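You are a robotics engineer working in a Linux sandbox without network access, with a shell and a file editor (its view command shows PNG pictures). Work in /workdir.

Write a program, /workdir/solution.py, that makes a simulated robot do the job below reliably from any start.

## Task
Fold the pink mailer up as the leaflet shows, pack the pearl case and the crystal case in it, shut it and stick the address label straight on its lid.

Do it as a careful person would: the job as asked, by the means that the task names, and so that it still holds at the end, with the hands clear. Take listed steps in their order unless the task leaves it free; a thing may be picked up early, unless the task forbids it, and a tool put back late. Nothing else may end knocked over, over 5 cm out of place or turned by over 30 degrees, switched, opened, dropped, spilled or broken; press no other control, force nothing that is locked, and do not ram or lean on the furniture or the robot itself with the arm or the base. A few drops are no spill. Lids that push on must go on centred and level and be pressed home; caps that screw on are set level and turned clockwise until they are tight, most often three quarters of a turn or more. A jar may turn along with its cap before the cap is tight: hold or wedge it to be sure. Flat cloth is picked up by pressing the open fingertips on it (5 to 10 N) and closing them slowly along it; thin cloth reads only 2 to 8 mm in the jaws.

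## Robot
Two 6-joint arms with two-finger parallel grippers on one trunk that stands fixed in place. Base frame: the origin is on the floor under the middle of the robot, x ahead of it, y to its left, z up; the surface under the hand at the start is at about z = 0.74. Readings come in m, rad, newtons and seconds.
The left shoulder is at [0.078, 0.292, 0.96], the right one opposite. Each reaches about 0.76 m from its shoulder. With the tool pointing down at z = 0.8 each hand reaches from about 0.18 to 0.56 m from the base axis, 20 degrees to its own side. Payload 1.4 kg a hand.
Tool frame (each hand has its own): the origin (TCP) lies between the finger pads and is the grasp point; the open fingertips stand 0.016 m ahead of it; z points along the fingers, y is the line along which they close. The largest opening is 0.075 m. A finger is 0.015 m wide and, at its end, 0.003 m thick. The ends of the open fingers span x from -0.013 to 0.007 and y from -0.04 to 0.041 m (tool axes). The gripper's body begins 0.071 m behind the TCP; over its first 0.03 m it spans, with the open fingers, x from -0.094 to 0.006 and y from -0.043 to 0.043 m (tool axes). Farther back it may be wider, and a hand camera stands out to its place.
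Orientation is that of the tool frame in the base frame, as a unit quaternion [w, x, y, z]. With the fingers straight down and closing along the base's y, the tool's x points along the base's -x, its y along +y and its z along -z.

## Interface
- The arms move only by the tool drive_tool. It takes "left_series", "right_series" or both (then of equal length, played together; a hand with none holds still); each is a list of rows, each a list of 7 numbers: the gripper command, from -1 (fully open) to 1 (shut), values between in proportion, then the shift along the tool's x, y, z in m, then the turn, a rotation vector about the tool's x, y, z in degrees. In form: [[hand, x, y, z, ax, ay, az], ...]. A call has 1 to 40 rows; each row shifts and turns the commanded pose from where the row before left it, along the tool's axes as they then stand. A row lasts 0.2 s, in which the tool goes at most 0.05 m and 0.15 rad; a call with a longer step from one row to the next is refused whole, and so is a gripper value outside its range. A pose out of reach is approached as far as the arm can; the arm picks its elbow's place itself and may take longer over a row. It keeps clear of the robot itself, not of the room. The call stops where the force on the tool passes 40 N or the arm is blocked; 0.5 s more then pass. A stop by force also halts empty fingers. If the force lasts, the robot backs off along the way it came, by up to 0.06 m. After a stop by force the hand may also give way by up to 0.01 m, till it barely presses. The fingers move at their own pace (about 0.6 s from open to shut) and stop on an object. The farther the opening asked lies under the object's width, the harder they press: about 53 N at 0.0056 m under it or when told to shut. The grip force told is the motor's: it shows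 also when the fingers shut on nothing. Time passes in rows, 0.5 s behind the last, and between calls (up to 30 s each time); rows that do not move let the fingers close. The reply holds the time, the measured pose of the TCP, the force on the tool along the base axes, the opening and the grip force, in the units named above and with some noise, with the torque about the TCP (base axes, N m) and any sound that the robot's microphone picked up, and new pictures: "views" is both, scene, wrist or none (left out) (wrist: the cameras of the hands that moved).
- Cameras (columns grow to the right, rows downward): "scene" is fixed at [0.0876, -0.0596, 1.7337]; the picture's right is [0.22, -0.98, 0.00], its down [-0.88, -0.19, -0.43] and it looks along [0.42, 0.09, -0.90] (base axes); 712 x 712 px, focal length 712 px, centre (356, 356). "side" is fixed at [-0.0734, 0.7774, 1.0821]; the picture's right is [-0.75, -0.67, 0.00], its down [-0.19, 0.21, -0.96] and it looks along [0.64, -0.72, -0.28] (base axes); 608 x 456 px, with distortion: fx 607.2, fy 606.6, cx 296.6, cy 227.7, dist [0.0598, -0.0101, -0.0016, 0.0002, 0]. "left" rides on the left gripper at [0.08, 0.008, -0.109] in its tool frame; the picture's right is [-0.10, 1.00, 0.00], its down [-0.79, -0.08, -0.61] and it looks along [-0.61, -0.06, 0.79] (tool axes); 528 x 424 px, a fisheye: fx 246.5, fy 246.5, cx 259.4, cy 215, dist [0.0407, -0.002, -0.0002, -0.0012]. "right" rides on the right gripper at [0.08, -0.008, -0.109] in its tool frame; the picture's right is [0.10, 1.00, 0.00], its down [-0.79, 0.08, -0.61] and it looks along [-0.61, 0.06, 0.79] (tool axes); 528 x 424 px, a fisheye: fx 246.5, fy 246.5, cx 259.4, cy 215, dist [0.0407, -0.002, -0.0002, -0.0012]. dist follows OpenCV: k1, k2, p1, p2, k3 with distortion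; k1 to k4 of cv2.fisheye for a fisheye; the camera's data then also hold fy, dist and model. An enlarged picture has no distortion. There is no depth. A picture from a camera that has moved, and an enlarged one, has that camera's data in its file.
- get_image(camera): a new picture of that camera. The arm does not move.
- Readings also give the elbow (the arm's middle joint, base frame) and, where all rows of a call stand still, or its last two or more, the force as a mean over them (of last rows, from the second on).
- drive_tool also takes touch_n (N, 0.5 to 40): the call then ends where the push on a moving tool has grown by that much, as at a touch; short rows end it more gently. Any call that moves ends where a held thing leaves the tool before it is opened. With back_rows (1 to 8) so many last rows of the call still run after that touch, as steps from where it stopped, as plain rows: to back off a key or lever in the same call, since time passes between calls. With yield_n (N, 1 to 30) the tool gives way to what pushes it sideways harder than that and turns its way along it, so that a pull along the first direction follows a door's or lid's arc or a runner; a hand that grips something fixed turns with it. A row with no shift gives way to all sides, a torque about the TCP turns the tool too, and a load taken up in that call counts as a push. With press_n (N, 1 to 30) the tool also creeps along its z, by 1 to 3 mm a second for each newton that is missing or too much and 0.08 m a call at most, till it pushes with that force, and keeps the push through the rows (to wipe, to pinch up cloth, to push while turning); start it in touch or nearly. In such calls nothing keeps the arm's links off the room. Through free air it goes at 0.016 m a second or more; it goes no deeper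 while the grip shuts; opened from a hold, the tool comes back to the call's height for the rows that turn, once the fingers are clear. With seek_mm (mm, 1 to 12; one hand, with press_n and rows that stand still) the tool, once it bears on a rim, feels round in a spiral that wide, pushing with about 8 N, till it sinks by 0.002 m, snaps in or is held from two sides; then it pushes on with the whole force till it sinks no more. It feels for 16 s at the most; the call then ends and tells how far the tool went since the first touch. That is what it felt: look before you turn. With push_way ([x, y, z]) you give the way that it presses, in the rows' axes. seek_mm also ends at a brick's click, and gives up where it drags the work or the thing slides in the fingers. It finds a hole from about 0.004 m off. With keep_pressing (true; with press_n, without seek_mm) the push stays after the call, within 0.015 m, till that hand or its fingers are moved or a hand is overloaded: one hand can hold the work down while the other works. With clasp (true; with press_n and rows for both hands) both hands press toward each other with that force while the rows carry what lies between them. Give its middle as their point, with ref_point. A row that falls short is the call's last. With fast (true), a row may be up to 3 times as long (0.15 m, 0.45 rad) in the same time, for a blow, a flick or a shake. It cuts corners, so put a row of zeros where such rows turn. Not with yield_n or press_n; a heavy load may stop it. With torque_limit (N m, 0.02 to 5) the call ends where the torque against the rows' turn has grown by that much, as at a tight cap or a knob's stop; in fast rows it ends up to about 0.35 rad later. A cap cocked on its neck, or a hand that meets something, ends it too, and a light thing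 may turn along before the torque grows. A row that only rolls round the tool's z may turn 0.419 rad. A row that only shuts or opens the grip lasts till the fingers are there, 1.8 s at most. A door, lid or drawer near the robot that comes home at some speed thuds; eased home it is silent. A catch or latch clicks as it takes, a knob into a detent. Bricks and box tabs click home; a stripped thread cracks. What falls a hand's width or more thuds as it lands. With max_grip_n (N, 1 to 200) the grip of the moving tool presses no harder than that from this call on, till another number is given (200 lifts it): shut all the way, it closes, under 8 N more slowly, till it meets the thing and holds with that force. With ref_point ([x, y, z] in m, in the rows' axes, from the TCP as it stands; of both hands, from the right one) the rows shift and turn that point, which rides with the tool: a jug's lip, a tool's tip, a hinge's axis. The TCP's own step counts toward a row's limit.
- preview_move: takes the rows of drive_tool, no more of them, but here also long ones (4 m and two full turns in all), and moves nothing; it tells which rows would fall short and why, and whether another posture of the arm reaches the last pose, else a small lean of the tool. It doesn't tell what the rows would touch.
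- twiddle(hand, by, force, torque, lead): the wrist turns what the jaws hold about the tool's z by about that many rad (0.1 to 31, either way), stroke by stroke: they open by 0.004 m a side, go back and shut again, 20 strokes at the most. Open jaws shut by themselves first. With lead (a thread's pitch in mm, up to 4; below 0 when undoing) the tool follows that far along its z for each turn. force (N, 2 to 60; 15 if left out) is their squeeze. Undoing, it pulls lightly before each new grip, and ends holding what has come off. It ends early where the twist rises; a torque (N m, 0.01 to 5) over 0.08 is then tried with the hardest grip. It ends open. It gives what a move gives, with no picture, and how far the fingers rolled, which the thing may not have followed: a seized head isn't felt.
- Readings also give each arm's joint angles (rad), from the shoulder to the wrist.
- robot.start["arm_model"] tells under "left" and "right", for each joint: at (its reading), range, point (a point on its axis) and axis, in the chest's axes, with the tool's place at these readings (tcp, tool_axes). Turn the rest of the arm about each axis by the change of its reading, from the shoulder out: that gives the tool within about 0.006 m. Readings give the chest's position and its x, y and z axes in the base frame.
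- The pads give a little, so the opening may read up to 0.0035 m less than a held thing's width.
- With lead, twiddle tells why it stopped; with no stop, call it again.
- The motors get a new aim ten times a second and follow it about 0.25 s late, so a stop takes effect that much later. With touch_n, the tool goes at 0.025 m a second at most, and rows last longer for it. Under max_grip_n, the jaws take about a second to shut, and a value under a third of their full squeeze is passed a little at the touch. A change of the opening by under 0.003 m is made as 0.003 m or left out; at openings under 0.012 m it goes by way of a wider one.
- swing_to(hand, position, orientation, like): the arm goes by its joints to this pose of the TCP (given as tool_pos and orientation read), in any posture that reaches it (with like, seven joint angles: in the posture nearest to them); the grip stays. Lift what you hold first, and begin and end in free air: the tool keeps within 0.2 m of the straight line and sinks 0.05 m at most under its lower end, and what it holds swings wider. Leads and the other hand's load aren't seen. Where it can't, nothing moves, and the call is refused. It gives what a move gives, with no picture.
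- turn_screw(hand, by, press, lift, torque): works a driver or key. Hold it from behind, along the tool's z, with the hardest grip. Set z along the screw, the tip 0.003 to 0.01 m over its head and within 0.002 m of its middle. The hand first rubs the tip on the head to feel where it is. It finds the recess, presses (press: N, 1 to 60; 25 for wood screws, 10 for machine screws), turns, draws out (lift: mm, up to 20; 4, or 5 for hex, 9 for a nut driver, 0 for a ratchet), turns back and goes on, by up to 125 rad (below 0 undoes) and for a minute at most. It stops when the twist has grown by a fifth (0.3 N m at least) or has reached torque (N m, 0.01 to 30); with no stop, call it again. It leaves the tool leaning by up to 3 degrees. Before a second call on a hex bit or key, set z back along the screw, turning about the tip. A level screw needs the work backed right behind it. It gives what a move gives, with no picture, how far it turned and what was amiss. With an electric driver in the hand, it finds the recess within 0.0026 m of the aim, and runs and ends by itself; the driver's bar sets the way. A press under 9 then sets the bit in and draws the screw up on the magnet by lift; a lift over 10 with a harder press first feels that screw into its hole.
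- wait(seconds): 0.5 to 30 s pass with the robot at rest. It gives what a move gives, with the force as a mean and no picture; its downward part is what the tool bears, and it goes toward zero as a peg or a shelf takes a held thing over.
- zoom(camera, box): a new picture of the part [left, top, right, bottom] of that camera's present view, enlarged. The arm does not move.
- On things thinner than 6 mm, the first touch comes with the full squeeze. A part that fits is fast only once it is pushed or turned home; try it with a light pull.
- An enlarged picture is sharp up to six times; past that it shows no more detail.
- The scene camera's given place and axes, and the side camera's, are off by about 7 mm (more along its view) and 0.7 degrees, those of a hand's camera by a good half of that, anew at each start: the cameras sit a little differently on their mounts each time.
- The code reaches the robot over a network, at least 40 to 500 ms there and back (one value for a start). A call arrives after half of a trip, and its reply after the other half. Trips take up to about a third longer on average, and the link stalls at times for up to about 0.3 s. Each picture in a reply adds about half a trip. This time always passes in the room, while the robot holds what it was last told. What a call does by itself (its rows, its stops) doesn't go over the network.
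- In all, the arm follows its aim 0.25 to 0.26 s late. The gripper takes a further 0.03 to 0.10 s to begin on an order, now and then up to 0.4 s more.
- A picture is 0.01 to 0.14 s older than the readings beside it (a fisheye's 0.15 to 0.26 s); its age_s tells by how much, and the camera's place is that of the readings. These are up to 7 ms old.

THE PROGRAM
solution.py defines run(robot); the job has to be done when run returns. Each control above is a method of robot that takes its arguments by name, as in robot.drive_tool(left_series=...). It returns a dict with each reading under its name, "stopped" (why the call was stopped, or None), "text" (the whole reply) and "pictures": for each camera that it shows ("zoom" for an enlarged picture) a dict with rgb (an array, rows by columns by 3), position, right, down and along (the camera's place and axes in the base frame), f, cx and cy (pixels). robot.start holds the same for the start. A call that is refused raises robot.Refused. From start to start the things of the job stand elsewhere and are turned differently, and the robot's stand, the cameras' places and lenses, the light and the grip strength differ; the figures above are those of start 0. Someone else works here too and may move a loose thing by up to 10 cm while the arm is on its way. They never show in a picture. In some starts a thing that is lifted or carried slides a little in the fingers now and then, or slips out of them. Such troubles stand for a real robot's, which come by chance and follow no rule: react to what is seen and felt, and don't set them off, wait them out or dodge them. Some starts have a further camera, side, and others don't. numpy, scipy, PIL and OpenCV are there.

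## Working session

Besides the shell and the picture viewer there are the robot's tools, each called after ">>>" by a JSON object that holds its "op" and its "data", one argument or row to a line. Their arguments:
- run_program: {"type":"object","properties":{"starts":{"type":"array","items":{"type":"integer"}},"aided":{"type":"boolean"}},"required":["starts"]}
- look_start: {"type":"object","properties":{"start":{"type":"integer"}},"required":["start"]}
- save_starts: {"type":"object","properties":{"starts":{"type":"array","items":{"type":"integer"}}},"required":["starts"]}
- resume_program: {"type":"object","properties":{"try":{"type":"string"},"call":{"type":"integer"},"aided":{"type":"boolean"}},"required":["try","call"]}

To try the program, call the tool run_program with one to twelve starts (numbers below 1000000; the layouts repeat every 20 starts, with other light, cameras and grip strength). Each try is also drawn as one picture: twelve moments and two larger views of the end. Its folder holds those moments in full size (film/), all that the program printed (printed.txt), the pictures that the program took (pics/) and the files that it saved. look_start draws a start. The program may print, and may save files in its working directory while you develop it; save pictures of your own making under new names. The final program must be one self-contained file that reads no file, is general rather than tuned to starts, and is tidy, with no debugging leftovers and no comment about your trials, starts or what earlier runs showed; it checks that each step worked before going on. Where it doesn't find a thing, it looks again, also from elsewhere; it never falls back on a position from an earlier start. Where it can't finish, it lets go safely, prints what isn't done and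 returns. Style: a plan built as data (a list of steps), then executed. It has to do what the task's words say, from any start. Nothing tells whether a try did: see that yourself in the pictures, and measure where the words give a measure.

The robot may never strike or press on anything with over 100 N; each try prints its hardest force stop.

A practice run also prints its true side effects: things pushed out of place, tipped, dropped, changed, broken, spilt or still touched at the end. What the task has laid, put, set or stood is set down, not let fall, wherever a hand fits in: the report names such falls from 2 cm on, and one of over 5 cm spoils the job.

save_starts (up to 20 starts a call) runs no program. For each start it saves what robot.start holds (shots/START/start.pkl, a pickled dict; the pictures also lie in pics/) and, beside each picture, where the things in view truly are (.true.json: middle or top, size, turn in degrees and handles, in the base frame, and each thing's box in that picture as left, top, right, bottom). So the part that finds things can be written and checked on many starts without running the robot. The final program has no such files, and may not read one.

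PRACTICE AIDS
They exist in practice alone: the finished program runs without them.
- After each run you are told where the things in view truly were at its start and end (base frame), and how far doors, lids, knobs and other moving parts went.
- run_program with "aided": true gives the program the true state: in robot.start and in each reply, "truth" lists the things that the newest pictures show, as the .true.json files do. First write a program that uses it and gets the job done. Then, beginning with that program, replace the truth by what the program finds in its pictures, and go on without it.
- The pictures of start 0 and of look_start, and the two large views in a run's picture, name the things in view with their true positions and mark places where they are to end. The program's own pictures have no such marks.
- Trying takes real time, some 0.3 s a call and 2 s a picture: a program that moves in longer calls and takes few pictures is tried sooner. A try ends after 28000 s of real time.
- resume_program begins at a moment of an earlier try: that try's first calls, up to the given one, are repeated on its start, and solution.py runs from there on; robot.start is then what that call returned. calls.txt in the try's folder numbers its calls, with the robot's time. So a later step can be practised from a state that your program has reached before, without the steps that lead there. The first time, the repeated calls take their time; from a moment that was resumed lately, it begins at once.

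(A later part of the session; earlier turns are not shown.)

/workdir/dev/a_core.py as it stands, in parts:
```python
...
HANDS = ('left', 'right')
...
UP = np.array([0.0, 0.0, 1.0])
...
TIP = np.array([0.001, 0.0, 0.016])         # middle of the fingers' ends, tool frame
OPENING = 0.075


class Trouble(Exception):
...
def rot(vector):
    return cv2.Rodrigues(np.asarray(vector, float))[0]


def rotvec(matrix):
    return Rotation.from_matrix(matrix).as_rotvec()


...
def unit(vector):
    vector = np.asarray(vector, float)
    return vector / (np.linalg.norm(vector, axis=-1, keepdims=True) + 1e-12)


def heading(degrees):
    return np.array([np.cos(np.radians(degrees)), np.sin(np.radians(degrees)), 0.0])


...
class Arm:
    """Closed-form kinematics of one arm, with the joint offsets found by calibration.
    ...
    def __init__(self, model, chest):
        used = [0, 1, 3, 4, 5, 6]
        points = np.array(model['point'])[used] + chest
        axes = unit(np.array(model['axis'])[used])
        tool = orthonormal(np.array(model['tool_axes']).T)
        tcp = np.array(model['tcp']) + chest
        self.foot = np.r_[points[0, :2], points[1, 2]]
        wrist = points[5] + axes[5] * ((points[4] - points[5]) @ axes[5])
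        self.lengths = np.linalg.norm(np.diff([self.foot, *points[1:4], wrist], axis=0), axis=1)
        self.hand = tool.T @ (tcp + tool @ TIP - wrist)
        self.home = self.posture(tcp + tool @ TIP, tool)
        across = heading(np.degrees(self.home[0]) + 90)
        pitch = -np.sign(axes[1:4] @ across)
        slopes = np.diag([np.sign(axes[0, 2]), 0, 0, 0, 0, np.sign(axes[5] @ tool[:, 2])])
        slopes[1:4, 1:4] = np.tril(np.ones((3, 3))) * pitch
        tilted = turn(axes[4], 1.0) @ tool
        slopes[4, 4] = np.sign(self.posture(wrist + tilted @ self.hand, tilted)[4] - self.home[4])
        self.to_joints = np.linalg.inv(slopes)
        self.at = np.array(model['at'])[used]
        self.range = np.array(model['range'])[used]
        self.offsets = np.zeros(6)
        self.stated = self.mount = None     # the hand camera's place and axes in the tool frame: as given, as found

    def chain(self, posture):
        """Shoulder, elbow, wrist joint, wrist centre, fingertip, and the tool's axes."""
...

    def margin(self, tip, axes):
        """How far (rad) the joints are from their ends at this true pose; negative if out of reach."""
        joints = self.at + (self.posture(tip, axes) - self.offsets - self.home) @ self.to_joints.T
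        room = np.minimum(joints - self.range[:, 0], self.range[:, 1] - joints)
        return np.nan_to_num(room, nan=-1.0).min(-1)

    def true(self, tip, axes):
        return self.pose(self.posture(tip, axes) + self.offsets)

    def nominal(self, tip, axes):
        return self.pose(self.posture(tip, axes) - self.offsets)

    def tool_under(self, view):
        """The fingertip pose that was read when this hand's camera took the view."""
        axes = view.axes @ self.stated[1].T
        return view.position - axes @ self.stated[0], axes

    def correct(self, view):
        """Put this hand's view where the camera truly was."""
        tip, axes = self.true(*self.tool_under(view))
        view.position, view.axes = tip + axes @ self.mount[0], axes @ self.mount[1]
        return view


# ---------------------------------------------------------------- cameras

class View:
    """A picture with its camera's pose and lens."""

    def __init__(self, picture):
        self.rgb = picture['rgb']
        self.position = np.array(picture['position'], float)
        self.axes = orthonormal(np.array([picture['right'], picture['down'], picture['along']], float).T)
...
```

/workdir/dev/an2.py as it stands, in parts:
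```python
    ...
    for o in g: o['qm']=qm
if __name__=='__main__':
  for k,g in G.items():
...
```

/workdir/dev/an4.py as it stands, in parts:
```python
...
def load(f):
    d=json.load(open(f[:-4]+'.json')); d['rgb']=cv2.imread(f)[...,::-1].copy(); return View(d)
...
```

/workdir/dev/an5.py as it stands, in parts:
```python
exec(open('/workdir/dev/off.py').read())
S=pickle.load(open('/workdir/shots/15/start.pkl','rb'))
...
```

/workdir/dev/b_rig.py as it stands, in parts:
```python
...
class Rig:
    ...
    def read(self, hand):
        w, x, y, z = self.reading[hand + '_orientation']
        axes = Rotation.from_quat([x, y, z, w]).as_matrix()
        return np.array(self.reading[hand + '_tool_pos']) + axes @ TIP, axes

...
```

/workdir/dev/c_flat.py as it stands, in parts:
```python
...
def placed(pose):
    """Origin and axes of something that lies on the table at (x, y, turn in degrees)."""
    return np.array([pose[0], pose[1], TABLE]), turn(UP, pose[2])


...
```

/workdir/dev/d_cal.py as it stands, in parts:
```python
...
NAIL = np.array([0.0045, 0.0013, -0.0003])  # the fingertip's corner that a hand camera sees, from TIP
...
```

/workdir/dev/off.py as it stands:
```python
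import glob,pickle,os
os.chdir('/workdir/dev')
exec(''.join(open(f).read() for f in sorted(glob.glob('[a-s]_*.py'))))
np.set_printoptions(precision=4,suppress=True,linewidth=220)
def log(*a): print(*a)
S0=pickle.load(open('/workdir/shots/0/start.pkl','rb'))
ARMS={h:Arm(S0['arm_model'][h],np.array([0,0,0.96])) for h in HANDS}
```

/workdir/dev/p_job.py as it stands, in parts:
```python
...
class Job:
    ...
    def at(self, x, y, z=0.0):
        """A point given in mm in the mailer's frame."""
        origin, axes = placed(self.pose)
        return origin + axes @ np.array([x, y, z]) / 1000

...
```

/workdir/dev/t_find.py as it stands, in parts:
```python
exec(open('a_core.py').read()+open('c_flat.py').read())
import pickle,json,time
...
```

>>> {"op": "run_program", "data": {
  "starts": [15,14,16,35]
}}

```text
start 15: the program ran to its end; ended at 411 s after 241 calls; force stops 0; side effects: none; picture: runs/011_start15/film.png
truly, at the start (base frame, m): pink mailer middle [0.354, 0.019, 0.741], turned -81.0 degrees; pearl case middle [0.572, 0.284, 0.748], turned 77.0 degrees; pink mailer inside top [0.358, 0.019, 0.742], turned -81.0 degrees; crystal case middle [0.456, 0.288, 0.748], turned 117.0 degrees; address label middle [0.562, -0.215, 0.815], turned -54.0 degrees; pink mailer right front ear middle [0.294, -0.104, 0.741], turned to -0.0 degrees (shut 90.0, open 0.0); pink mailer right outer wall middle [0.372, -0.1, 0.741], turned to -0.0 degrees (shut 90.0, open 0.0); pink mailer right wall top middle [0.377, -0.129, 0.741], turned to 0.0 degrees (shut 90.0, open 0.0); pink mailer right inner wall middle [0.382, -0.158, 0.741], turned to 0.0 degrees (shut 90.0, open 0.0); pink mailer front wall middle [0.276, 0.006, 0.741],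 turned to 0.0 degrees (shut 90.0, open 0.0); pink mailer right back ear middle [0.448, -0.08, 0.741], turned to 0.0 degrees (shut 90.0, open 0.0); pink mailer back wall middle [0.433, 0.031, 0.741], turned to -0.0 degrees (shut 90.0, open 0.0); pink mailer left inner wall middle [0.327, 0.196, 0.741], turned to 0.0 degrees (shut 90.0, open 0.0); pink mailer left wall top middle [0.331, 0.166, 0.741], turned to 0.0 degrees (shut 90.0, open 0.0); pink mailer left outer wall middle [0.336, 0.137, 0.741], turned to -0.0 degrees (shut 90.0, open 0.0); pink mailer right lid wing middle [0.527, -0.058, 0.741], turned to 0.0 degrees (shut 90.0, open 0.0)
truly, at the end (base frame, m): pink mailer middle [0.354, 0.019, 0.741], turned -81.0 degrees; pearl case middle [0.572, 0.284, 0.748], turned 77.0 degrees; pink mailer inside top [0.358, 0.019, 0.742], turned -81.0 degrees; crystal case middle [0.456, 0.288, 0.748], turned 117.0 degrees; address label middle [0.562, -0.215, 0.815], turned -54.0 degrees; pink mailer left inner wall middle [0.327, 0.196, 0.741], turned to 0.0 degrees (shut 90.0, open 0.0); pink mailer left wall top middle [0.331, 0.166, 0.741], turned to 0.0 degrees (shut 90.0, open 0.0); pink mailer right inner wall middle [0.382, -0.158, 0.741], turned to 0.0 degrees (shut 90.0, open 0.0); pink mailer left outer wall middle [0.336, 0.137, 0.741], turned to -0.0 degrees (shut 90.0, open 0.0); pink mailer right wall top middle [0.377, -0.129, 0.741], turned to 0.0 degrees (shut 90.0, open 0.0); pink mailer left back ear middle [0.414, 0.141, 0.741], turned to 0.0 degrees (shut 90.0, open 0.0); pink mailer left front ear middle [0.26, 0.117, 0.741], turned to -0.0 degrees (shut 90.0, open 0.0); pink mailer right front ear middle [0.294, -0.104, 0.741], turned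 to -0.0 degrees (shut 90.0, open 0.0); pink mailer right outer wall middle [0.372, -0.1, 0.741], turned to -0.0 degrees (shut 90.0, open 0.0); pink mailer left lid wing middle [0.495, 0.144, 0.741], turned to 0.0 degrees (shut 90.0, open 0.0); label feeder middle [0.596, -0.189, 0.777], turned -54.0 degrees
truly, parts that move: pink mailer right front ear turns from 90 (shut) to 0 (open) degrees: -0 at the start, -0 to -0 on the way, -0 at the end; pink mailer right outer wall turns from 90 (shut) to 0 (open) degrees: -0 at the start, -0 to -0 on the way, -0 at the end; pink mailer right wall top turns from 90 (shut) to 0 (open) degrees: 0 at the start, 0 to 0 on the way, 0 at the end; pink mailer right inner wall turns from 90 (shut) to 0 (open) degrees: 0 at the start, 0 to 0 on the way, 0 at the end; pink mailer front wall turns from 90 (shut) to 0 (open) degrees: 0 at the start, 0 to 0 on the way, 0 at the end; pink mailer right back ear turns from 90 (shut) to 0 (open) degrees: 0 at the start, 0 to 0 on the way, 0 at the end; pink mailer back wall turns from 90 (shut) to 0 (open) degrees: -0 at the start, -0 to -0 on the way, -0 at the end; pink mailer left inner wall turns from 90 (shut) to 0 (open) degrees: 0 at the start, 0 to 0 on the way, 0 at the end

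start 14: the program ran to its end; ended at 355 s after 239 calls; force stops 0; side effects: none; picture: runs/011_start14/film.png
truly, at the start (base frame, m): pink mailer middle [0.403, 0.001, 0.741], turned -108.0 degrees; pearl case middle [0.424, 0.353, 0.748], turned 36.0 degrees; pink mailer inside top [0.407, -0.001, 0.742], turned -108.0 degrees; crystal case middle [0.66, 0.213, 0.748], turned 15.0 degrees; address label middle [0.436, -0.363, 0.815], turned -103.0 degrees; pink mailer right front ear middle [0.294, -0.081, 0.741], turned to -0.0 degrees (shut 90.0, open 0.0); pink mailer right outer wall middle [0.365, -0.113, 0.741], turned to -0.0 degrees (shut 90.0, open 0.0); pink mailer right wall top middle [0.356, -0.141, 0.741], turned to 0.0 degrees (shut 90.0, open 0.0); pink mailer right inner wall middle [0.347, -0.17, 0.741], turned to 0.0 degrees (shut 90.0, open 0.0); pink mailer front wall middle [0.328, 0.025, 0.741], turned to 0.0 degrees (shut 90.0, open 0.0); pink mailer right back ear middle [0.442, -0.13, 0.741], turned to 0.0 degrees (shut 90.0, open 0.0); pink mailer back wall middle [0.479, -0.025, 0.741], turned to -0.0 degrees (shut 90.0, open 0.0); pink mailer left front ear middle [0.364, 0.131, 0.741], turned to -0.0 degrees (shut 90.0, open 0.0); pink mailer right lid wing middle [0.522, -0.146, 0.741], turned to 0.0 degrees (shut 90.0, open 0.0); pink mailer left outer wall middle [0.441, 0.114, 0.741], turned to -0.0 degrees (shut 90.0, open 0.0); pink mailer lid middle [0.553, -0.049, 0.741], turned to -0.0 degrees (shut 90.0, open 0.0)
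truly, at the end (base frame, m): pink mailer middle [0.403, 0.001, 0.741], turned -108.0 degrees; pearl case middle [0.424, 0.353, 0.748], turned 36.0 degrees; pink mailer inside top [0.407, -0.001, 0.742], turned -108.0 degrees; crystal case middle [0.66, 0.213, 0.748], turned 15.0 degrees; address label middle [0.436, -0.363, 0.815], turned -103.0 degrees; label feeder middle [0.478, -0.373, 0.777], turned -103.0 degrees; pink mailer right inner wall middle [0.347, -0.17, 0.741], turned to 0.0 degrees (shut 90.0, open 0.0); pink mailer right wall top middle [0.356, -0.141, 0.741], turned to 0.0 degrees (shut 90.0, open 0.0); pink mailer left inner wall middle [0.459, 0.171, 0.741], turned to 0.0 degrees (shut 90.0, open 0.0); pink mailer left front ear middle [0.364, 0.131, 0.741], turned to -0.0 degrees (shut 90.0, open 0.0); pink mailer left wall top middle [0.45, 0.142, 0.741], turned to 0.0 degrees (shut 90.0, open 0.0); pink mailer right outer wall middle [0.365, -0.113, 0.741], turned to -0.0 degrees (shut 90.0, open 0.0); pink mailer right back ear middle [0.442, -0.13, 0.741], turned to 0.0 degrees (shut 90.0, open 0.0); pink mailer left outer wall middle [0.441, 0.114, 0.741], turned to -0.0 degrees (shut 90.0, open 0.0); pink mailer right front ear middle [0.294, -0.081, 0.741], turned to -0.0 degrees (shut 90.0, open 0.0); pink mailer right lid wing middle [0.522, -0.146, 0.741], turned to 0.0 degrees (shut 90.0, open 0.0)
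truly, parts that move: pink mailer right front ear turns from 90 (shut) to 0 (open) degrees: -0 at the start, -0 to -0 on the way, -0 at the end; pink mailer right outer wall turns from 90 (shut) to 0 (open) degrees: -0 at the start, -0 to -0 on the way, -0 at the end; pink mailer right wall top turns from 90 (shut) to 0 (open) degrees: 0 at the start, 0 to 0 on the way, 0 at the end; pink mailer right inner wall turns from 90 (shut) to 0 (open) degrees: 0 at the start, 0 to 0 on the way, 0 at the end; pink mailer front wall turns from 90 (shut) to 0 (open) degrees: 0 at the start, 0 to 0 on the way, 0 at the end; pink mailer right back ear turns from 90 (shut) to 0 (open) degrees: 0 at the start, 0 to 0 on the way, 0 at the end; pink mailer back wall turns from 90 (shut) to 0 (open) degrees: -0 at the start, -0 to -0 on the way, -0 at the end; pink mailer left front ear turns from 90 (shut) to 0 (open) degrees: -0 at the start, -0 to -0 on the way, -0 at the end

start 16: the program ran to its end; ended at 465 s after 242 calls; force stops 0; side effects: none; picture: runs/011_start16/film.png
truly, at the start (base frame, m): pink mailer middle [0.376, 0.03, 0.741], turned -75.0 degrees; pearl case middle [0.38, 0.303, 0.748], turned -36.0 degrees; pink mailer inside top [0.379, 0.031, 0.742], turned -75.0 degrees; crystal case middle [0.601, 0.286, 0.748], turned -39.0 degrees; address label middle [0.444, -0.391, 0.815], turned -112.0 degrees; pink mailer right front ear middle [0.329, -0.098, 0.741], turned to -0.0 degrees (shut 90.0, open 0.0); pink mailer right outer wall middle [0.407, -0.085, 0.741], turned to -0.0 degrees (shut 90.0, open 0.0); pink mailer front wall middle [0.299, 0.009, 0.741], turned to 0.0 degrees (shut 90.0, open 0.0); pink mailer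 right wall top middle [0.415, -0.114, 0.741], turned to 0.0 degrees (shut 90.0, open 0.0); pink mailer left front ear middle [0.271, 0.118, 0.741], turned to -0.0 degrees (shut 90.0, open 0.0); pink mailer left outer wall middle [0.344, 0.145, 0.741], turned to -0.0 degrees (shut 90.0, open 0.0); pink mailer left wall top middle [0.337, 0.174, 0.741], turned to 0.0 degrees (shut 90.0, open 0.0); pink mailer right inner wall middle [0.422, -0.143, 0.741], turned to 0.0 degrees (shut 90.0, open 0.0); pink mailer left inner wall middle [0.329, 0.203, 0.741], turned to 0.0 degrees (shut 90.0, open 0.0); pink mailer left back ear middle [0.422, 0.158, 0.741], turned to 0.0 degrees (shut 90.0, open 0.0); pink mailer right back ear middle [0.48, -0.058, 0.741], turned to 0.0 degrees (shut 90.0, open 0.0)
truly, at the end (base frame, m): pink mailer middle [0.376, 0.03, 0.741], turned -75.0 degrees; pearl case middle [0.38, 0.303, 0.748], turned -36.0 degrees; pink mailer inside top [0.379, 0.031, 0.742], turned -75.0 degrees; crystal case middle [0.601, 0.286, 0.748], turned -39.0 degrees; address label middle [0.444, -0.391, 0.815], turned -112.0 degrees; label feeder middle [0.484, -0.407, 0.777], turned -112.0 degrees; pink mailer left inner wall middle [0.329, 0.203, 0.741], turned to 0.0 degrees (shut 90.0, open 0.0); pink mailer left wall top middle [0.337, 0.174, 0.741], turned to 0.0 degrees (shut 90.0, open 0.0); pink mailer left outer wall middle [0.344, 0.145, 0.741], turned to -0.0 degrees (shut 90.0, open 0.0); pink mailer left back ear middle [0.422, 0.158, 0.741], turned to 0.0 degrees (shut 90.0, open 0.0); pink mailer left front ear middle [0.271, 0.118, 0.741], turned to -0.0 degrees (shut 90.0, open 0.0); pink mailer right inner wall middle [0.422, -0.143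, 0.741], turned to 0.0 degrees (shut 90.0, open 0.0); pink mailer left lid wing middle [0.502, 0.17, 0.741], turned to 0.0 degrees (shut 90.0, open 0.0); pink mailer right front ear middle [0.329, -0.098, 0.741], turned to -0.0 degrees (shut 90.0, open 0.0); pink mailer right wall top middle [0.415, -0.114, 0.741], turned to 0.0 degrees (shut 90.0, open 0.0); pink mailer right outer wall middle [0.407, -0.085, 0.741], turned to -0.0 degrees (shut 90.0, open 0.0)
truly, parts that move: pink mailer right front ear turns from 90 (shut) to 0 (open) degrees: -0 at the start, -0 to -0 on the way, -0 at the end; pink mailer right outer wall turns from 90 (shut) to 0 (open) degrees: -0 at the start, -0 to -0 on the way, -0 at the end; pink mailer front wall turns from 90 (shut) to 0 (open) degrees: 0 at the start, 0 to 0 on the way, 0 at the end; pink mailer right wall top turns from 90 (shut) to 0 (open) degrees: 0 at the start, 0 to 0 on the way, 0 at the end; pink mailer left front ear turns from 90 (shut) to 0 (open) degrees: -0 at the start, -0 to -0 on the way, -0 at the end; pink mailer left outer wall turns from 90 (shut) to 0 (open) degrees: -0 at the start, -0 to -0 on the way, -0 at the end; pink mailer left wall top turns from 90 (shut) to 0 (open) degrees: 0 at the start, 0 to 0 on the way, 0 at the end; pink mailer right inner wall turns from 90 (shut) to 0 (open) degrees: 0 at the start, 0 to 0 on the way, 0 at the end

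start 35: the program ran to its end; ended at 393 s after 233 calls; force stops 0; side effects: none; picture: runs/011_start35/film.png
truly, at the start (base frame, m): pink mailer middle [0.354, 0.019, 0.741], turned -81.0 degrees; pearl case middle [0.572, 0.284, 0.748], turned 77.0 degrees; pink mailer inside top [0.358, 0.019, 0.742], turned -81.0 degrees; crystal case middle [0.456, 0.288, 0.748], turned 117.0 degrees; address label middle [0.562, -0.215, 0.815], turned -54.0 degrees; pink mailer right front ear middle [0.294, -0.104, 0.741], turned to -0.0 degrees (shut 90.0, open 0.0); pink mailer left inner wall middle [0.327, 0.196, 0.741], turned to 0.0 degrees (shut 90.0, open 0.0); pink mailer right outer wall middle [0.372, -0.1, 0.741], turned to -0.0 degrees (shut 90.0, open 0.0); pink mailer left wall top middle [0.331, 0.166, 0.741], turned to 0.0 degrees (shut 90.0, open 0.0); pink mailer right wall top middle [0.377, -0.129, 0.741], turned to 0.0 degrees (shut 90.0, open 0.0); pink mailer left outer wall middle [0.336, 0.137, 0.741], turned to -0.0 degrees (shut 90.0, open 0.0); pink mailer right inner wall middle [0.382, -0.158, 0.741], turned to 0.0 degrees (shut 90.0, open 0.0); pink mailer front wall middle [0.276, 0.006, 0.741], turned to 0.0 degrees (shut 90.0, open 0.0); pink mailer left back ear middle [0.414, 0.141, 0.741], turned to 0.0 degrees (shut 90.0, open 0.0); pink mailer right back ear middle [0.448, -0.08, 0.741], turned to 0.0 degrees (shut 90.0, open 0.0); pink mailer left front ear middle [0.26, 0.117, 0.741], turned to -0.0 degrees (shut 90.0, open 0.0)
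truly, at the end (base frame, m): pink mailer middle [0.354, 0.019, 0.741], turned -81.0 degrees; pearl case middle [0.572, 0.284, 0.748], turned 77.0 degrees; pink mailer inside top [0.358, 0.019, 0.742], turned -81.0 degrees; crystal case middle [0.456, 0.288, 0.748], turned 117.0 degrees; address label middle [0.562, -0.215, 0.815], turned -54.0 degrees; pink mailer left inner wall middle [0.327, 0.196, 0.741], turned to 0.0 degrees (shut 90.0, open 0.0); pink mailer left wall top middle [0.331, 0.166, 0.741], turned to 0.0 degrees (shut 90.0, open 0.0); pink mailer right inner wall middle [0.382, -0.158, 0.741], turned to 0.0 degrees (shut 90.0, open 0.0); pink mailer left outer wall middle [0.336, 0.137, 0.741], turned to -0.0 degrees (shut 90.0, open 0.0); pink mailer right wall top middle [0.377, -0.129, 0.741], turned to 0.0 degrees (shut 90.0, open 0.0); pink mailer left back ear middle [0.414, 0.141, 0.741], turned to 0.0 degrees (shut 90.0, open 0.0); pink mailer left front ear middle [0.26, 0.117, 0.741], turned to -0.0 degrees (shut 90.0, open 0.0); pink mailer right front ear middle [0.294, -0.104, 0.741], turned to -0.0 degrees (shut 90.0, open 0.0); pink mailer right outer wall middle [0.372, -0.1, 0.741], turned to -0.0 degrees (shut 90.0, open 0.0); pink mailer left lid wing middle [0.495, 0.144, 0.741], turned to 0.0 degrees (shut 90.0, open 0.0); label feeder middle [0.596, -0.189, 0.777], turned -54.0 degrees
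truly, parts that move: pink mailer right front ear turns from 90 (shut) to 0 (open) degrees: -0 at the start, -0 to -0 on the way, -0 at the end; pink mailer left inner wall turns from 90 (shut) to 0 (open) degrees: 0 at the start, 0 to 0 on the way, 0 at the end; pink mailer right outer wall turns from 90 (shut) to 0 (open) degrees: -0 at the start, -0 to -0 on the way, -0 at the end; pink mailer left wall top turns from 90 (shut) to 0 (open) degrees: 0 at the start, 0 to 0 on the way, 0 at the end; pink mailer right wall top turns from 90 (shut) to 0 (open) degrees: 0 at the start, 0 to 0 on the way, 0 at the end; pink mailer left outer wall turns from 90 (shut) to 0 (open) degrees: -0 at the start, -0 to -0 on the way, -0 at the end; pink mailer right inner wall turns from 90 (shut) to 0 (open) degrees: 0 at the start, 0 to 0 on the way, 0 at the end; pink mailer front wall turns from 90 (shut) to 0 (open) degrees: 0 at the start, 0 to 0 on the way, 0 at the end
```

```bash
cd /workdir/dev && cat > an6.py <<'E'
exec(open('/workdir/dev/off.py').read())
import copy,sys
D=[pickle.load(open(f,'rb')) for f in sorted(glob.glob('/workdir/runs/011_*/cal.pkl'))]
def grav(arm,g):
    pts,ax=arm.chain(g)
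    masses=[(0.5*(pts[0]+pts[1]),1.0),(0.5*(pts[1]+pts[2]),0.7),(pts[3],0.4),(pts[4]+ax@np.array([-0.01,0,-0.11]),0.8)]
    out=heading(np.degrees(g[0])); across=np.cross(UP,out)
    along=np.cos(g[3])*out+np.sin(g[3])*UP
    axes=[(pts[0],-across,0),(pts[1],-across,1),(pts[2],-across,2),(pts[3],np.cross(along,across),3),(pts[3],ax[:,2],3)]
    return np.array([sum(np.cross(c-p,-UP*m*9.8)@a for c,m in masses[k:]) for p,a,k in axes])
# linearised design: twist of camera wrt parameters
def design(A,g):
    pts,tool=A.chain(g); cam=pts[4]+tool@A.stated[0]
    out=heading(np.degrees(g[0])); across=np.cross(UP,out); along=np.cos(g[3])*out+np.sin(g[3])*UP
    J=[(A.foot,UP),(pts[0],-across),(pts[1],-across),(pts[2],-across),(pts[3],np.cross(along,across)),(pts[3],tool[:,2])]
    tw=lambda p,a: np.r_[np.cross(a,pts[4]-p),a]
    cols={}
    q=(g-A.home)@A.to_joints.T+A.at; t=np.r_[0,grav(A,g)]
    for i,(p,a) in enumerate(J):
        cols[f'off{i}']=tw(p,a)
        cols[f'gain{i}']=tw(p,a)*(q[i]-A.at[i])
        cols[f'sin{i}']=tw(p,a)*np.sin(q[i]); cols[f'cos{i}']=tw(p,a)*np.cos(q[i])
        if i: cols[f'sag{i}']=tw(p,a)*t[i]; cols[f'play{i}']=tw(p,a)*np.tanh(t[i]/0.05)
    for i in range(3):
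        e=np.eye(3)[i]; cols[f'foot{i}']=np.r_[e,0,0,0]; cols[f'tilt{i}']=tw(A.foot,e)
        cols[f'mt{i}']=np.r_[tool@e,0,0,0]; cols[f'mr{i}']=tw(cam,tool@e)
    for i in (0,1,2,3): cols[f'len{i}']=np.r_[unit(pts[i]-(pts[i-1] if i else A.foot)),0,0,0]
    # out-of-plane bending
    for i in (0,1,2): cols[f'bend{i}']=tw(pts[i],out); cols[f'yaw{i}']=tw(pts[i],UP)
    return cols
SD={'off':0.05,'gain':0.03,'sin':0.03,'cos':0.03,'sag':0.02,'play':0.01,'foot':0.005,'tilt':0.02,'mt':0.005,'mr':0.005,'len':0.004,'bend':0.01,'yaw':0.01}
W=np.array([1/0.0005]*3+[1/0.002]*3)
def fit(kinds,show=False):
    allr=[]
    for model,stated,sights,nails,pose in D:
        arms={h:Arm(model[h],np.array([0,0,0.96])) for h in HANDS}
        for h in HANDS: arms[h].stated=arms[h].mount=stated[h]
        names=[k for k in design(arms['left'],sights[0][1]) if k.rstrip('0123456789') in kinds or k in kinds]
        n=len(names); x=np.zeros(2*n+3); sd=np.r_[[SD[k.rstrip('0123456789')] for k in names]*2,0.02,0.02,0.03]
        for it in range(3):
            rows=[];y=[]
            o,a=placed(pose+x[-3:]*[1,1,57.3])
            for h,g,pos,cam in sights:
                i=HANDS.index(h); A=arms[h]; own=dict(zip(names,x[n*i:n*i+n]))
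                dq=np.array([own[f'off{j}'] for j in range(6)]); dg=np.r_[dq[0],np.cumsum(dq[1:4]),dq[4:]]
                tip,tool=A.pose(g+dg); seen=a@cam@A.stated[1].T; st=o+a@pos-seen@A.stated[0]
                c=design(A,g+dg); M=np.zeros((6,2*n+3)); M[:,n*i:n*i+n]=np.array([c[k] for k in names]).T
                M[0,-3]=M[1,-2]=-1; M[:,-1]=-np.r_[np.cross(UP,st-o),UP]
                lin=np.zeros_like(x); 
                for j,k in enumerate(names):
                    if k.startswith('off'): lin[n*i+j]=x[n*i+j]
                lin[-3:]=x[-3:]
                rows.append(M*W[:,None]); y.append((np.r_[st-tip,rotvec(seen@tool.T)]+M@lin)*W)
            M=np.vstack(rows); y=np.concatenate(y); w=np.ones(len(y))
            for _ in range(3):
                x=np.linalg.solve(M.T@(M*w[:,None])+np.diag(1/sd**2),M.T@(y*w)); r=(y-M@x).reshape(-1,6); w=np.repeat(1/(1+(r**2).sum(1)/30),6)
        allr.append(r/W)
        if show:
            for i in (0,1): print('  ',' '.join(f"{k}={(v*1000 if k[:2] in('mt','fo','le') else np.degrees(v)):.2f}" for k,v in zip(names,x[n*i:n*i+n]) if not k.startswith('mr')))
    r=np.vstack(allr); print(kinds,len(r),'mm',(np.median(np.abs(r[:,:3]),0)*1480).round(2),'deg',(np.degrees(np.median(np.abs(r[:,3:]),0))*1.48).round(3))
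    return r
if __name__=='__main__':
  b=['off','mt','mr']
  fit(b)
  for k in (['gain'],['sin','cos'],['sag'],['play'],['foot'],['tilt'],['len'],['bend','yaw'],['sag','play'],['sag','tilt'],['sag','gain'],['sag','sin','cos'],['sag','play','sin','cos','foot','tilt','len','bend','yaw']): fit(b+k)
  fit(b+['sag','play'],True)
E
time python3 an6.py
```

```text
['off', 'mt', 'mr'] 272 mm [0.99 1.14 0.88] deg [0.225 0.174 0.186]
['off', 'mt', 'mr', 'gain'] 272 mm [0.74 0.79 0.92] deg [0.211 0.157 0.179]
['off', 'mt', 'mr', 'sin', 'cos'] 272 mm [0.75 0.7  0.88] deg [0.209 0.144 0.162]
['off', 'mt', 'mr', 'sag'] 272 mm [0.85 0.93 0.8 ] deg [0.192 0.152 0.181]
['off', 'mt', 'mr', 'play'] 272 mm [0.98 1.11 0.89] deg [0.216 0.18  0.179]
['off', 'mt', 'mr', 'foot'] 272 mm [0.93 1.07 0.86] deg [0.218 0.179 0.178]
['off', 'mt', 'mr', 'tilt'] 272 mm [0.98 0.94 0.58] deg [0.13  0.162 0.146]
['off', 'mt', 'mr', 'len'] 272 mm [0.85 0.85 0.77] deg [0.235 0.174 0.189]
['off', 'mt', 'mr', 'bend', 'yaw'] 272 mm [1.02 0.97 0.89] deg [0.219 0.176 0.148]
['off', 'mt', 'mr', 'sag', 'play'] 272 mm [0.81 0.92 0.83] deg [0.191 0.155 0.176]
['off', 'mt', 'mr', 'sag', 'tilt'] 272 mm [0.8  0.64 0.48] deg [0.098 0.113 0.115]
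['off', 'mt', 'mr', 'sag', 'gain'] 272 mm [0.63 0.68 0.88] deg [0.187 0.139 0.162]
['off', 'mt', 'mr', 'sag', 'sin', 'cos'] 272 mm [0.68 0.65 0.88] deg [0.193 0.132 0.168]
['off', 'mt', 'mr', 'sag', 'play', 'sin', 'cos', 'foot', 'tilt', 'len', 'bend', 'yaw'] 272 mm [0.52 0.56 0.39] deg [0.086 0.101 0.099]
   off0=1.59 off1=0.63 sag1=0.09 play1=-0.03 off2=-0.32 sag2=0.16 play2=0.01 off3=-1.48 sag3=0.65 play3=-0.05 off4=-2.11 sag4=0.81 play4=0.03 off5=0.66 sag5=-0.61 play5=0.02 mt0=-2.06 mt1=1.28 mt2=2.31
   off0=0.38 off1=0.22 sag1=0.07 play1=-0.01 off2=-0.05 sag2=0.14 play2=0.00 off3=0.45 sag3=0.62 play3=-0.09 off4=0.87 sag4=-0.03 play4=0.17 off5=-5.03 sag5=-0.28 play5=0.03 mt0=-1.72 mt1=8.36 mt2=-0.10
   off0=-0.50 off1=0.50 sag1=0.07 play1=-0.02 off2=0.04 sag2=0.13 play2=-0.00 off3=0.90 sag3=0.43 play3=0.03 off4=1.97 sag4=0.28 play4=0.07 off5=-1.20 sag5=0.38 play5=-0.04 mt0=-0.19 mt1=-2.34 mt2=2.97
   off0=0.17 off1=0.14 sag1=0.07 play1=-0.01 off2=0.46 sag2=0.16 play2=-0.02 off3=1.02 sag3=0.59 play3=-0.00 off4=0.51 sag4=0.24 play4=0.10 off5=-5.04 sag5=-0.99 play5=0.01 mt0=0.25 mt1=5.28 mt2=2.26
   off0=2.45 off1=0.76 sag1=0.08 play1=-0.03 off2=-0.66 sag2=0.13 play2=0.03 off3=-0.37 sag3=0.47 play3=0.01 off4=-0.24 sag4=0.69 play4=0.00 off5=-1.53 sag5=-0.77 play5=0.03 mt0=-2.31 mt1=-0.73 mt2=-4.59
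   off0=2.65 off1=1.16 sag1=0.14 play1=-0.05 off2=-0.96 sag2=-0.17 play2=0.04 off3=4.48 sag3=0.70 play3=0.01 off4=-1.14 sag4=0.56 play4=0.04 off5=-2.43 sag5=-1.55 play5=0.14 mt0=-2.20 mt1=0.05 mt2=4.99
   off0=-0.63 off1=0.66 sag1=0.09 play1=-0.03 off2=-0.01 sag2=0.12 play2=0.00 off3=0.98 sag3=0.42 play3=0.05 off4=1.95 sag4=-0.18 play4=0.08 off5=-1.01 sag5=0.07 play5=-0.01 mt0=-4.93 mt1=0.38 mt2=1.72
   off0=-0.00 off1=0.23 sag1=0.08 play1=-0.01 off2=0.15 sag2=0.08 play2=-0.01 off3=1.07 sag3=0.74 play3=-0.04 off4=0.46 sag4=0.02 play4=0.26 off5=-5.48 sag5=1.09 play5=-0.04 mt0=-0.81 mt1=0.77 mt2=-2.45
['off', 'mt', 'mr', 'sag', 'play'] 272 mm [0.81 0.92 0.83] deg [0.191 0.155 0.176]
real	0m19.991s
user	0m23.775s
sys	0m0.056s
```

```bash
cd /workdir/dev && cat > an7.py <<'E'
src=open('/workdir/dev/an6.py').read().replace("__name__=='__main__'","False"); exec(src)
b=['off','mt','mr']
fit(b+['sag','tilt0','tilt1'],True)
for k in (['len'],['foot'],['gain'],['gain0'],['sin','cos'],['bend','yaw'],['play']): fit(b+['sag','tilt0','tilt1']+k)
fit(b+['sag1','sag2','sag3','sag4','tilt0','tilt1','foot','len'],True)
E
time python3 an7.py
```

```text
   off0=1.65 off1=-0.04 sag1=0.07 off2=-0.33 sag2=0.17 off3=-1.42 sag3=0.52 off4=-2.66 sag4=1.09 off5=0.58 sag5=-0.09 tilt0=0.22 mt0=-1.96 tilt1=-0.77 mt1=1.70 mt2=2.15
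   off0=0.36 off1=-1.44 sag1=0.01 off2=0.42 sag2=0.25 off3=0.52 sag3=0.31 off4=1.69 sag4=0.95 off5=-5.03 sag5=-0.12 tilt0=0.04 mt0=-1.54 tilt1=-1.41 mt1=8.14 mt2=-0.22
   off0=-0.47 off1=-0.84 sag1=0.03 off2=0.32 sag2=0.17 off3=0.91 sag3=0.56 off4=1.67 sag4=1.05 off5=-1.19 sag5=0.17 tilt0=-0.36 mt0=0.00 tilt1=-1.01 mt1=-2.27 mt2=2.86
   off0=0.07 off1=-1.76 sag1=0.00 off2=0.96 sag2=0.29 off3=1.13 sag3=0.55 off4=1.39 sag4=1.20 off5=-5.02 sag5=-0.06 tilt0=0.04 mt0=0.73 tilt1=-1.62 mt1=4.97 mt2=1.92
   off0=2.38 off1=-0.56 sag1=0.04 off2=-0.33 sag2=0.20 off3=-0.34 sag3=0.52 off4=-0.74 sag4=1.19 off5=-1.58 sag5=-0.25 tilt0=-0.04 mt0=-2.01 tilt1=-1.10 mt1=-0.41 mt2=-4.77
   off0=2.56 off1=0.56 sag1=0.11 off2=-0.64 sag2=-0.02 off3=4.65 sag3=0.52 off4=-0.66 sag4=0.84 off5=-2.31 sag5=0.18 tilt0=-0.18 mt0=-2.09 tilt1=-0.68 mt1=-0.30 mt2=4.47
   off0=-0.64 off1=-0.89 sag1=0.04 off2=0.24 sag2=0.16 off3=1.00 sag3=0.57 off4=1.67 sag4=1.03 off5=-1.05 sag5=0.30 tilt0=-0.44 mt0=-4.71 tilt1=-1.19 mt1=0.57 mt2=1.68
   off0=-0.11 off1=-1.60 sag1=0.03 off2=0.15 sag2=0.10 off3=1.17 sag3=0.62 off4=1.42 sag4=1.21 off5=-5.46 sag5=0.68 tilt0=0.13 mt0=-0.59 tilt1=-1.76 mt1=0.49 mt2=-2.66
['off', 'mt', 'mr', 'sag', 'tilt0', 'tilt1'] 272 mm [0.8  0.64 0.48] deg [0.098 0.113 0.115]
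['off', 'mt', 'mr', 'sag', 'tilt0', 'tilt1', 'len'] 272 mm [0.71 0.59 0.41] deg [0.093 0.105 0.122]
['off', 'mt', 'mr', 'sag', 'tilt0', 'tilt1', 'foot'] 272 mm [0.7  0.63 0.42] deg [0.095 0.108 0.125]
['off', 'mt', 'mr', 'sag', 'tilt0', 'tilt1', 'gain'] 272 mm [0.69 0.66 0.44] deg [0.094 0.097 0.115]
['off', 'mt', 'mr', 'sag', 'tilt0', 'tilt1', 'gain0'] 272 mm [0.76 0.63 0.5 ] deg [0.101 0.106 0.124]
['off', 'mt', 'mr', 'sag', 'tilt0', 'tilt1', 'sin', 'cos'] 272 mm [0.68 0.65 0.43] deg [0.095 0.099 0.112]
['off', 'mt', 'mr', 'sag', 'tilt0', 'tilt1', 'bend', 'yaw'] 272 mm [0.83 0.65 0.44] deg [0.097 0.101 0.122]
['off', 'mt', 'mr', 'sag', 'tilt0', 'tilt1', 'play'] 272 mm [0.78 0.66 0.48] deg [0.092 0.11  0.116]
   off0=1.56 off1=0.40 sag1=0.09 off2=-0.52 sag2=0.03 off3=-1.84 sag3=0.56 off4=-2.62 sag4=0.93 off5=0.44 foot0=0.66 tilt0=0.29 mt0=-1.95 foot1=-0.26 tilt1=-0.67 mt1=1.64 foot2=-3.84 mt2=0.20 len0=0.15 len1=-1.73 len2=-2.14 len3=-0.36
   off0=0.60 off1=-0.81 sag1=0.04 off2=-0.11 sag2=0.06 off3=-0.00 sag3=0.47 off4=1.66 sag4=0.82 off5=-4.85 foot0=0.22 tilt0=0.04 mt0=-1.55 foot1=0.26 tilt1=-1.40 mt1=8.16 foot2=-4.17 mt2=-1.84 len0=2.21 len1=-1.28 len2=-2.39 len3=0.42
   off0=-0.31 off1=-0.04 sag1=0.06 off2=-0.19 sag2=0.07 off3=0.78 sag3=0.58 off4=1.68 sag4=0.83 off5=-1.02 foot0=0.88 tilt0=-0.16 mt0=0.01 foot1=-3.94 tilt1=-0.73 mt1=-2.18 foot2=-2.74 mt2=1.09 len0=0.12 len1=-2.02 len2=-2.55 len3=-0.53
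   off0=-0.12 off1=-1.24 sag1=0.02 off2=0.60 sag2=0.19 off3=0.89 sag3=0.50 off4=1.39 sag4=0.97 off5=-5.19 foot0=-0.50 tilt0=-0.08 mt0=0.64 foot1=2.74 tilt1=-1.45 mt1=5.07 foot2=-3.27 mt2=0.18 len0=-0.06 len1=-0.39 len2=-1.92 len3=0.13
   off0=2.03 off1=0.08 sag1=0.07 off2=-0.60 sag2=0.07 off3=-0.79 sag3=0.53 off4=-0.72 sag4=1.02 off5=-1.55 foot0=2.90 tilt0=0.05 mt0=-1.98 foot1=-2.46 tilt1=-0.94 mt1=-0.36 foot2=-4.48 mt2=-6.38 len0=-0.36 len1=-1.18 len2=-2.03 len3=-0.70
   off0=2.06 off1=-0.03 sag1=0.06 off2=-0.39 sag2=0.01 off3=4.97 sag3=0.41 off4=-0.63 sag4=0.75 off5=-2.42 foot0=-2.45 tilt0=-0.34 mt0=-2.16 foot1=1.64 tilt1=-0.48 mt1=-0.16 foot2=1.79 mt2=4.00 len0=-1.13 len1=-1.53 len2=-1.12 len3=-1.31
   off0=-0.28 off1=-0.28 sag1=0.08 off2=0.08 sag2=0.15 off3=0.88 sag3=0.57 off4=1.69 sag4=0.92 off5=-0.91 foot0=-2.12 tilt0=-0.38 mt0=-4.67 foot1=-3.01 tilt1=-1.07 mt1=0.47 foot2=-1.00 mt2=0.21 len0=-0.18 len1=-1.50 len2=-0.09 len3=0.03
   off0=-0.11 off1=-0.77 sag1=0.06 off2=-0.19 sag2=0.01 off3=0.92 sag3=0.55 off4=1.40 sag4=0.95 off5=-5.66 foot0=1.57 tilt0=-0.09 mt0=-0.57 foot1=3.43 tilt1=-1.46 mt1=0.48 foot2=-4.09 mt2=-4.34 len0=-2.18 len1=-1.05 len2=-0.87 len3=-1.49
['off', 'mt', 'mr', 'sag1', 'sag2', 'sag3', 'sag4', 'tilt0', 'tilt1', 'foot', 'len'] 272 mm [0.59 0.66 0.41] deg [0.089 0.095 0.126]
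real	0m11.832s
user	0m18.047s
sys	0m0.052s
```

```bash
cd /workdir/dev && python3 - <<'E'
s=open('a_core.py').read()
old=s[s.index("    def margin(self"):s.index("    def tool_under")]
new='''    def margin(self, tip, axes):
        """How far (rad) the joints are from their ends at this true pose; negative if out of reach."""
        joints = self.at + (self.read_at(tip, axes) - self.home) @ self.to_joints.T
        room = np.minimum(joints - self.range[:, 0], self.range[:, 1] - joints)
        return np.nan_to_num(room, nan=-1.0).min(-1)

    def error(self, posture):
        """How far the true posture is from the one read: the offsets, and the sag under the hand's weight."""
        points, axes = self.chain(posture)
        centre = points[-1] + axes @ [-0.01, 0, -0.11]
        out = unit((points[0] - self.foot) * [1, 1, 0])
        pitch = np.cumsum([-give * ((centre - points[i]) * out).sum(-1) for i, give in enumerate(GIVE[:3])], 0)
        side = GIVE[3] * np.cross(centre - points[3], -UP) * np.cross(unit(points[3] - points[2]), np.cross(UP, out))
        return self.offsets + np.stack([0 * pitch[0], *pitch, side.sum(-1), 0 * pitch[0]], -1)

    def pose_at(self, posture):
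        """The true fingertip pose when this posture is read."""
        tip, axes = self.pose(posture + self.error(posture))
        return self.foot + (tip - self.foot) @ self.lean.T, self.lean @ axes

    def read_at(self, tip, axes):
        """The posture that is read at this true fingertip pose."""
        posture = self.posture(self.foot + (tip - self.foot) @ self.lean, self.lean.T @ axes)
        return posture - self.error(posture - self.error(posture))

    def true(self, tip, axes):
        return self.pose_at(self.posture(tip, axes))

    def nominal(self, tip, axes):
        return self.pose(self.read_at(tip, axes))

'''
s=s.replace(old,new)
s=s.replace("        self.offsets = np.zeros(6)\n","        self.offsets, self.lean = np.zeros(6), np.eye(3)\n")
s=s.replace("OPENING = 0.075\n","OPENING = 0.075\nGIVE = (0.017, 0.04, 0.085, 0.137)          # sag of shoulder, elbow and wrist joints, rad per m of the hand's overhang\n")
open('a_core.py','w').write(s)
E
cat > an8.py <<'E'
exec(open('/workdir/dev/off.py').read())
D=[pickle.load(open(f,'rb')) for f in sorted(glob.glob('/workdir/runs/011_*/cal.pkl'))]
for model,stated,sights,nails,pose in D:
    arms={h:Arm(model[h],np.array([0,0,0.96])) for h in HANDS}
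    for h in HANDS: arms[h].stated=arms[h].mount=stated[h]
    data={h:[np.array(c) for c in zip(*[s[1:] for s in sights if s[0]==h])] for h in HANDS}
    def unpack(x):
        for i,h in enumerate(HANDS):
            a,o=arms[h],x[14*i:14*i+14]; a.offsets=o[:6]; a.mount=(a.stated[0]+o[6:9],rot(o[9:12])@a.stated[1]); a.lean=rot([o[12],o[13]-0.019,0])
        return pose+x[28:31]*[1,1,57.3]
    sp=np.r_[np.tile([0.03,0.03,0.03,0.06,0.05,0.08]+[0.005]*3+[0.005]*3+[0.005,0.008],2),0.02,0.02,0.03,0.01]
    def mis(x):
        o,a=placed(unpack(x)); e=[]
        for h in HANDS:
            A=arms[h]; g,pos,cam=data[h]; tip,tool=A.pose_at(g); seen=a@cam@A.mount[1].T
            e.append(np.c_[(o+(1+x[31])*pos@a.T-seen@A.mount[0]-tip)/0.0006,rotvec(seen@tool.transpose(0,2,1))/0.002])
        return np.r_[np.vstack(e).ravel(),x/sp]
    f=least_squares(mis,np.zeros(32),loss='soft_l1',f_scale=1.5,x_scale=0.01); r=f.fun[:-32].reshape(-1,6); print(unpack(f.x),'scale',f.x[31],np.median(np.abs(r),0)*1.48*[.6,.6,.6,.115,.115,.115])
    for i,h in enumerate(HANDS):
        A=arms[h]; print('  ',np.degrees(A.offsets).round(2),(f.x[14*i+6:14*i+9]*1000).round(1),np.degrees(f.x[14*i+9:14*i+14]).round(2))
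        # intersect nail rays with plane z = NAIL z
        out=[]
        for corner,ray in nails[h]:
            d=A.mount[1]@ray; p=A.mount[0]+d*(corner[2]-A.mount[0][2])/d[2]; out.append((corner[1],*(p-corner)[:2]))
        out=np.array(out)*1000; k=np.polyfit(out[:,0],out[:,2],1); res=out[:,2]-np.polyval(k,out[:,0])
        print('     nails dx',np.median(out[:,1]).round(2),out[:,1].std().round(2),'dy slope,off',k.round(3),res.std().round(2), {float(round(a)):round(float(np.median(out[np.abs(out[:,0]-a)<3,2])),2) for a in (-39,-31,-21,-11,0,11,21,31,39) if (np.abs(out[:,0]-a)<3).any()})
E
time python3 an8.py
```

```text
[   0.3983    0.0036 -107.5073] scale 0.004591818523789258 [0.8537 0.6334 0.4649 0.1155 0.1482 0.1423]
   [ 1.64 -0.33 -0.41 -1.93 -2.64  0.62] [-1.2  1.7  1.2] [ 0.19  0.25 -0.01  0.22  0.33]
     nails dx 1.48 0.91 dy slope,off [ 0.033 -0.951] 2.93 {-39.0: -0.41, -31.0: -2.92, -21.0: -0.47, -11.0: -0.4, 0.0: -0.2, 11.0: 0.1, 21.0: 0.01, 31.0: -0.06, 39.0: -0.0}
   [ 0.27 -0.86 -0.73 -0.39  1.63 -5.11] [-1.   8.3 -0.3] [ 0.    0.46 -0.05  0.01 -0.19]
     nails dx 1.46 1.27 dy slope,off [0.017 0.214] 1.33 {-39.0: -0.02, -31.0: 0.12, -21.0: 0.11, -11.0: 0.21, 0.0: 0.38, 11.0: 0.75, 21.0: 0.79, 31.0: 0.82, 39.0: 0.87}
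[  0.356    0.0195 -81.0901] scale 0.0071100865739055 [0.642  0.8473 0.4848 0.0794 0.0876 0.1052]
   [-0.42 -0.45 -0.16  0.65  1.66 -1.11] [ 0.9 -2.2  1.9] [ 0.08  0.33  0.01 -0.24  0.25]
     nails dx 1.62 0.53 dy slope,off [ 0.011 -0.289] 2.22 {-39.0: -0.17, -31.0: -0.15, -21.0: -0.15, -11.0: -0.14, 0.0: 0.15, 11.0: 0.41, 21.0: 0.36, 31.0: 0.43, 39.0: 0.49}
   [ 0.01 -1.05 -0.5   0.43  1.38 -5.09] [1.4 5.1 1.2] [-0.21 -0.08 -0.05 -0.12 -0.31]
     nails dx 1.35 2.18 dy slope,off [0.02  0.457] 3.5 {-39.0: -0.52, -31.0: -0.42, -21.0: -0.42, -11.0: -0.32, 11.0: 0.17, 21.0: 0.2, 31.0: 0.09, 39.0: 0.25}
[  0.3802   0.0415 -72.5151] scale 0.0055237222359352306 [0.5107 0.6866 0.4818 0.0889 0.0986 0.1048]
   [ 2.56 -0.38 -0.7  -1.17 -0.74 -1.53] [-1.3 -0.4 -5.6] [-0.   -0.05 -0.    0.06  0.11]
     nails dx 1.61 0.93 dy slope,off [0.001 0.452] 0.73 {-39.0: 0.15, -31.0: 0.08, -21.0: 2.16, -11.0: 0.07, 0.0: 0.31, 11.0: 0.48, 21.0: 0.48, 31.0: 0.44, 39.0: 0.47}
   [ 2.51 -0.1   0.35  4.81 -0.6  -2.49] [-1.1 -0.2  3.2] [ 0.33  0.22 -0.01 -0.2   0.43]
     nails dx 1.06 3.22 dy slope,off [0.024 0.259] 1.52 {-39.0: 0.09, -31.0: 0.2, -21.0: 0.27, -11.0: 0.39, 11.0: 0.98, 21.0: 1.08, 31.0: 1.1, 39.0: 1.16}
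[  0.3563   0.0175 -81.2848] scale 0.005912659259361746 [0.703  0.7198 0.5343 0.1136 0.1044 0.139 ]
   [-0.66 -0.87 -0.4   0.45  1.68 -0.99] [-4.   0.6  0.6] [-0.05  0.21 -0.01 -0.4  -0.02]
     nails dx 0.91 2.09 dy slope,off [0.021 0.268] 2.76 {-39.0: -0.23, -31.0: -0.14, -21.0: -0.16, -11.0: -0.1, 0.0: 0.1, 11.0: 0.22, 21.0: 0.29, 31.0: 0.36, 39.0: 0.41}
   [-0.26 -1.08 -0.74  0.35  1.43 -5.57] [ 0.1  0.6 -3.6] [-0.07  0.31 -0.02 -0.08 -0.45]
     nails dx 1.91 1.93 dy slope,off [ 0.034 -0.484] 1.76 {-39.0: -0.43, -31.0: -0.34, -21.0: -0.34, -11.0: -0.26, 0.0: -0.1, 11.0: 0.2, 21.0: 0.19, 31.0: 0.19, 39.0: 0.21}
real	0m1.962s
user	0m3.686s
sys	0m0.044s
```

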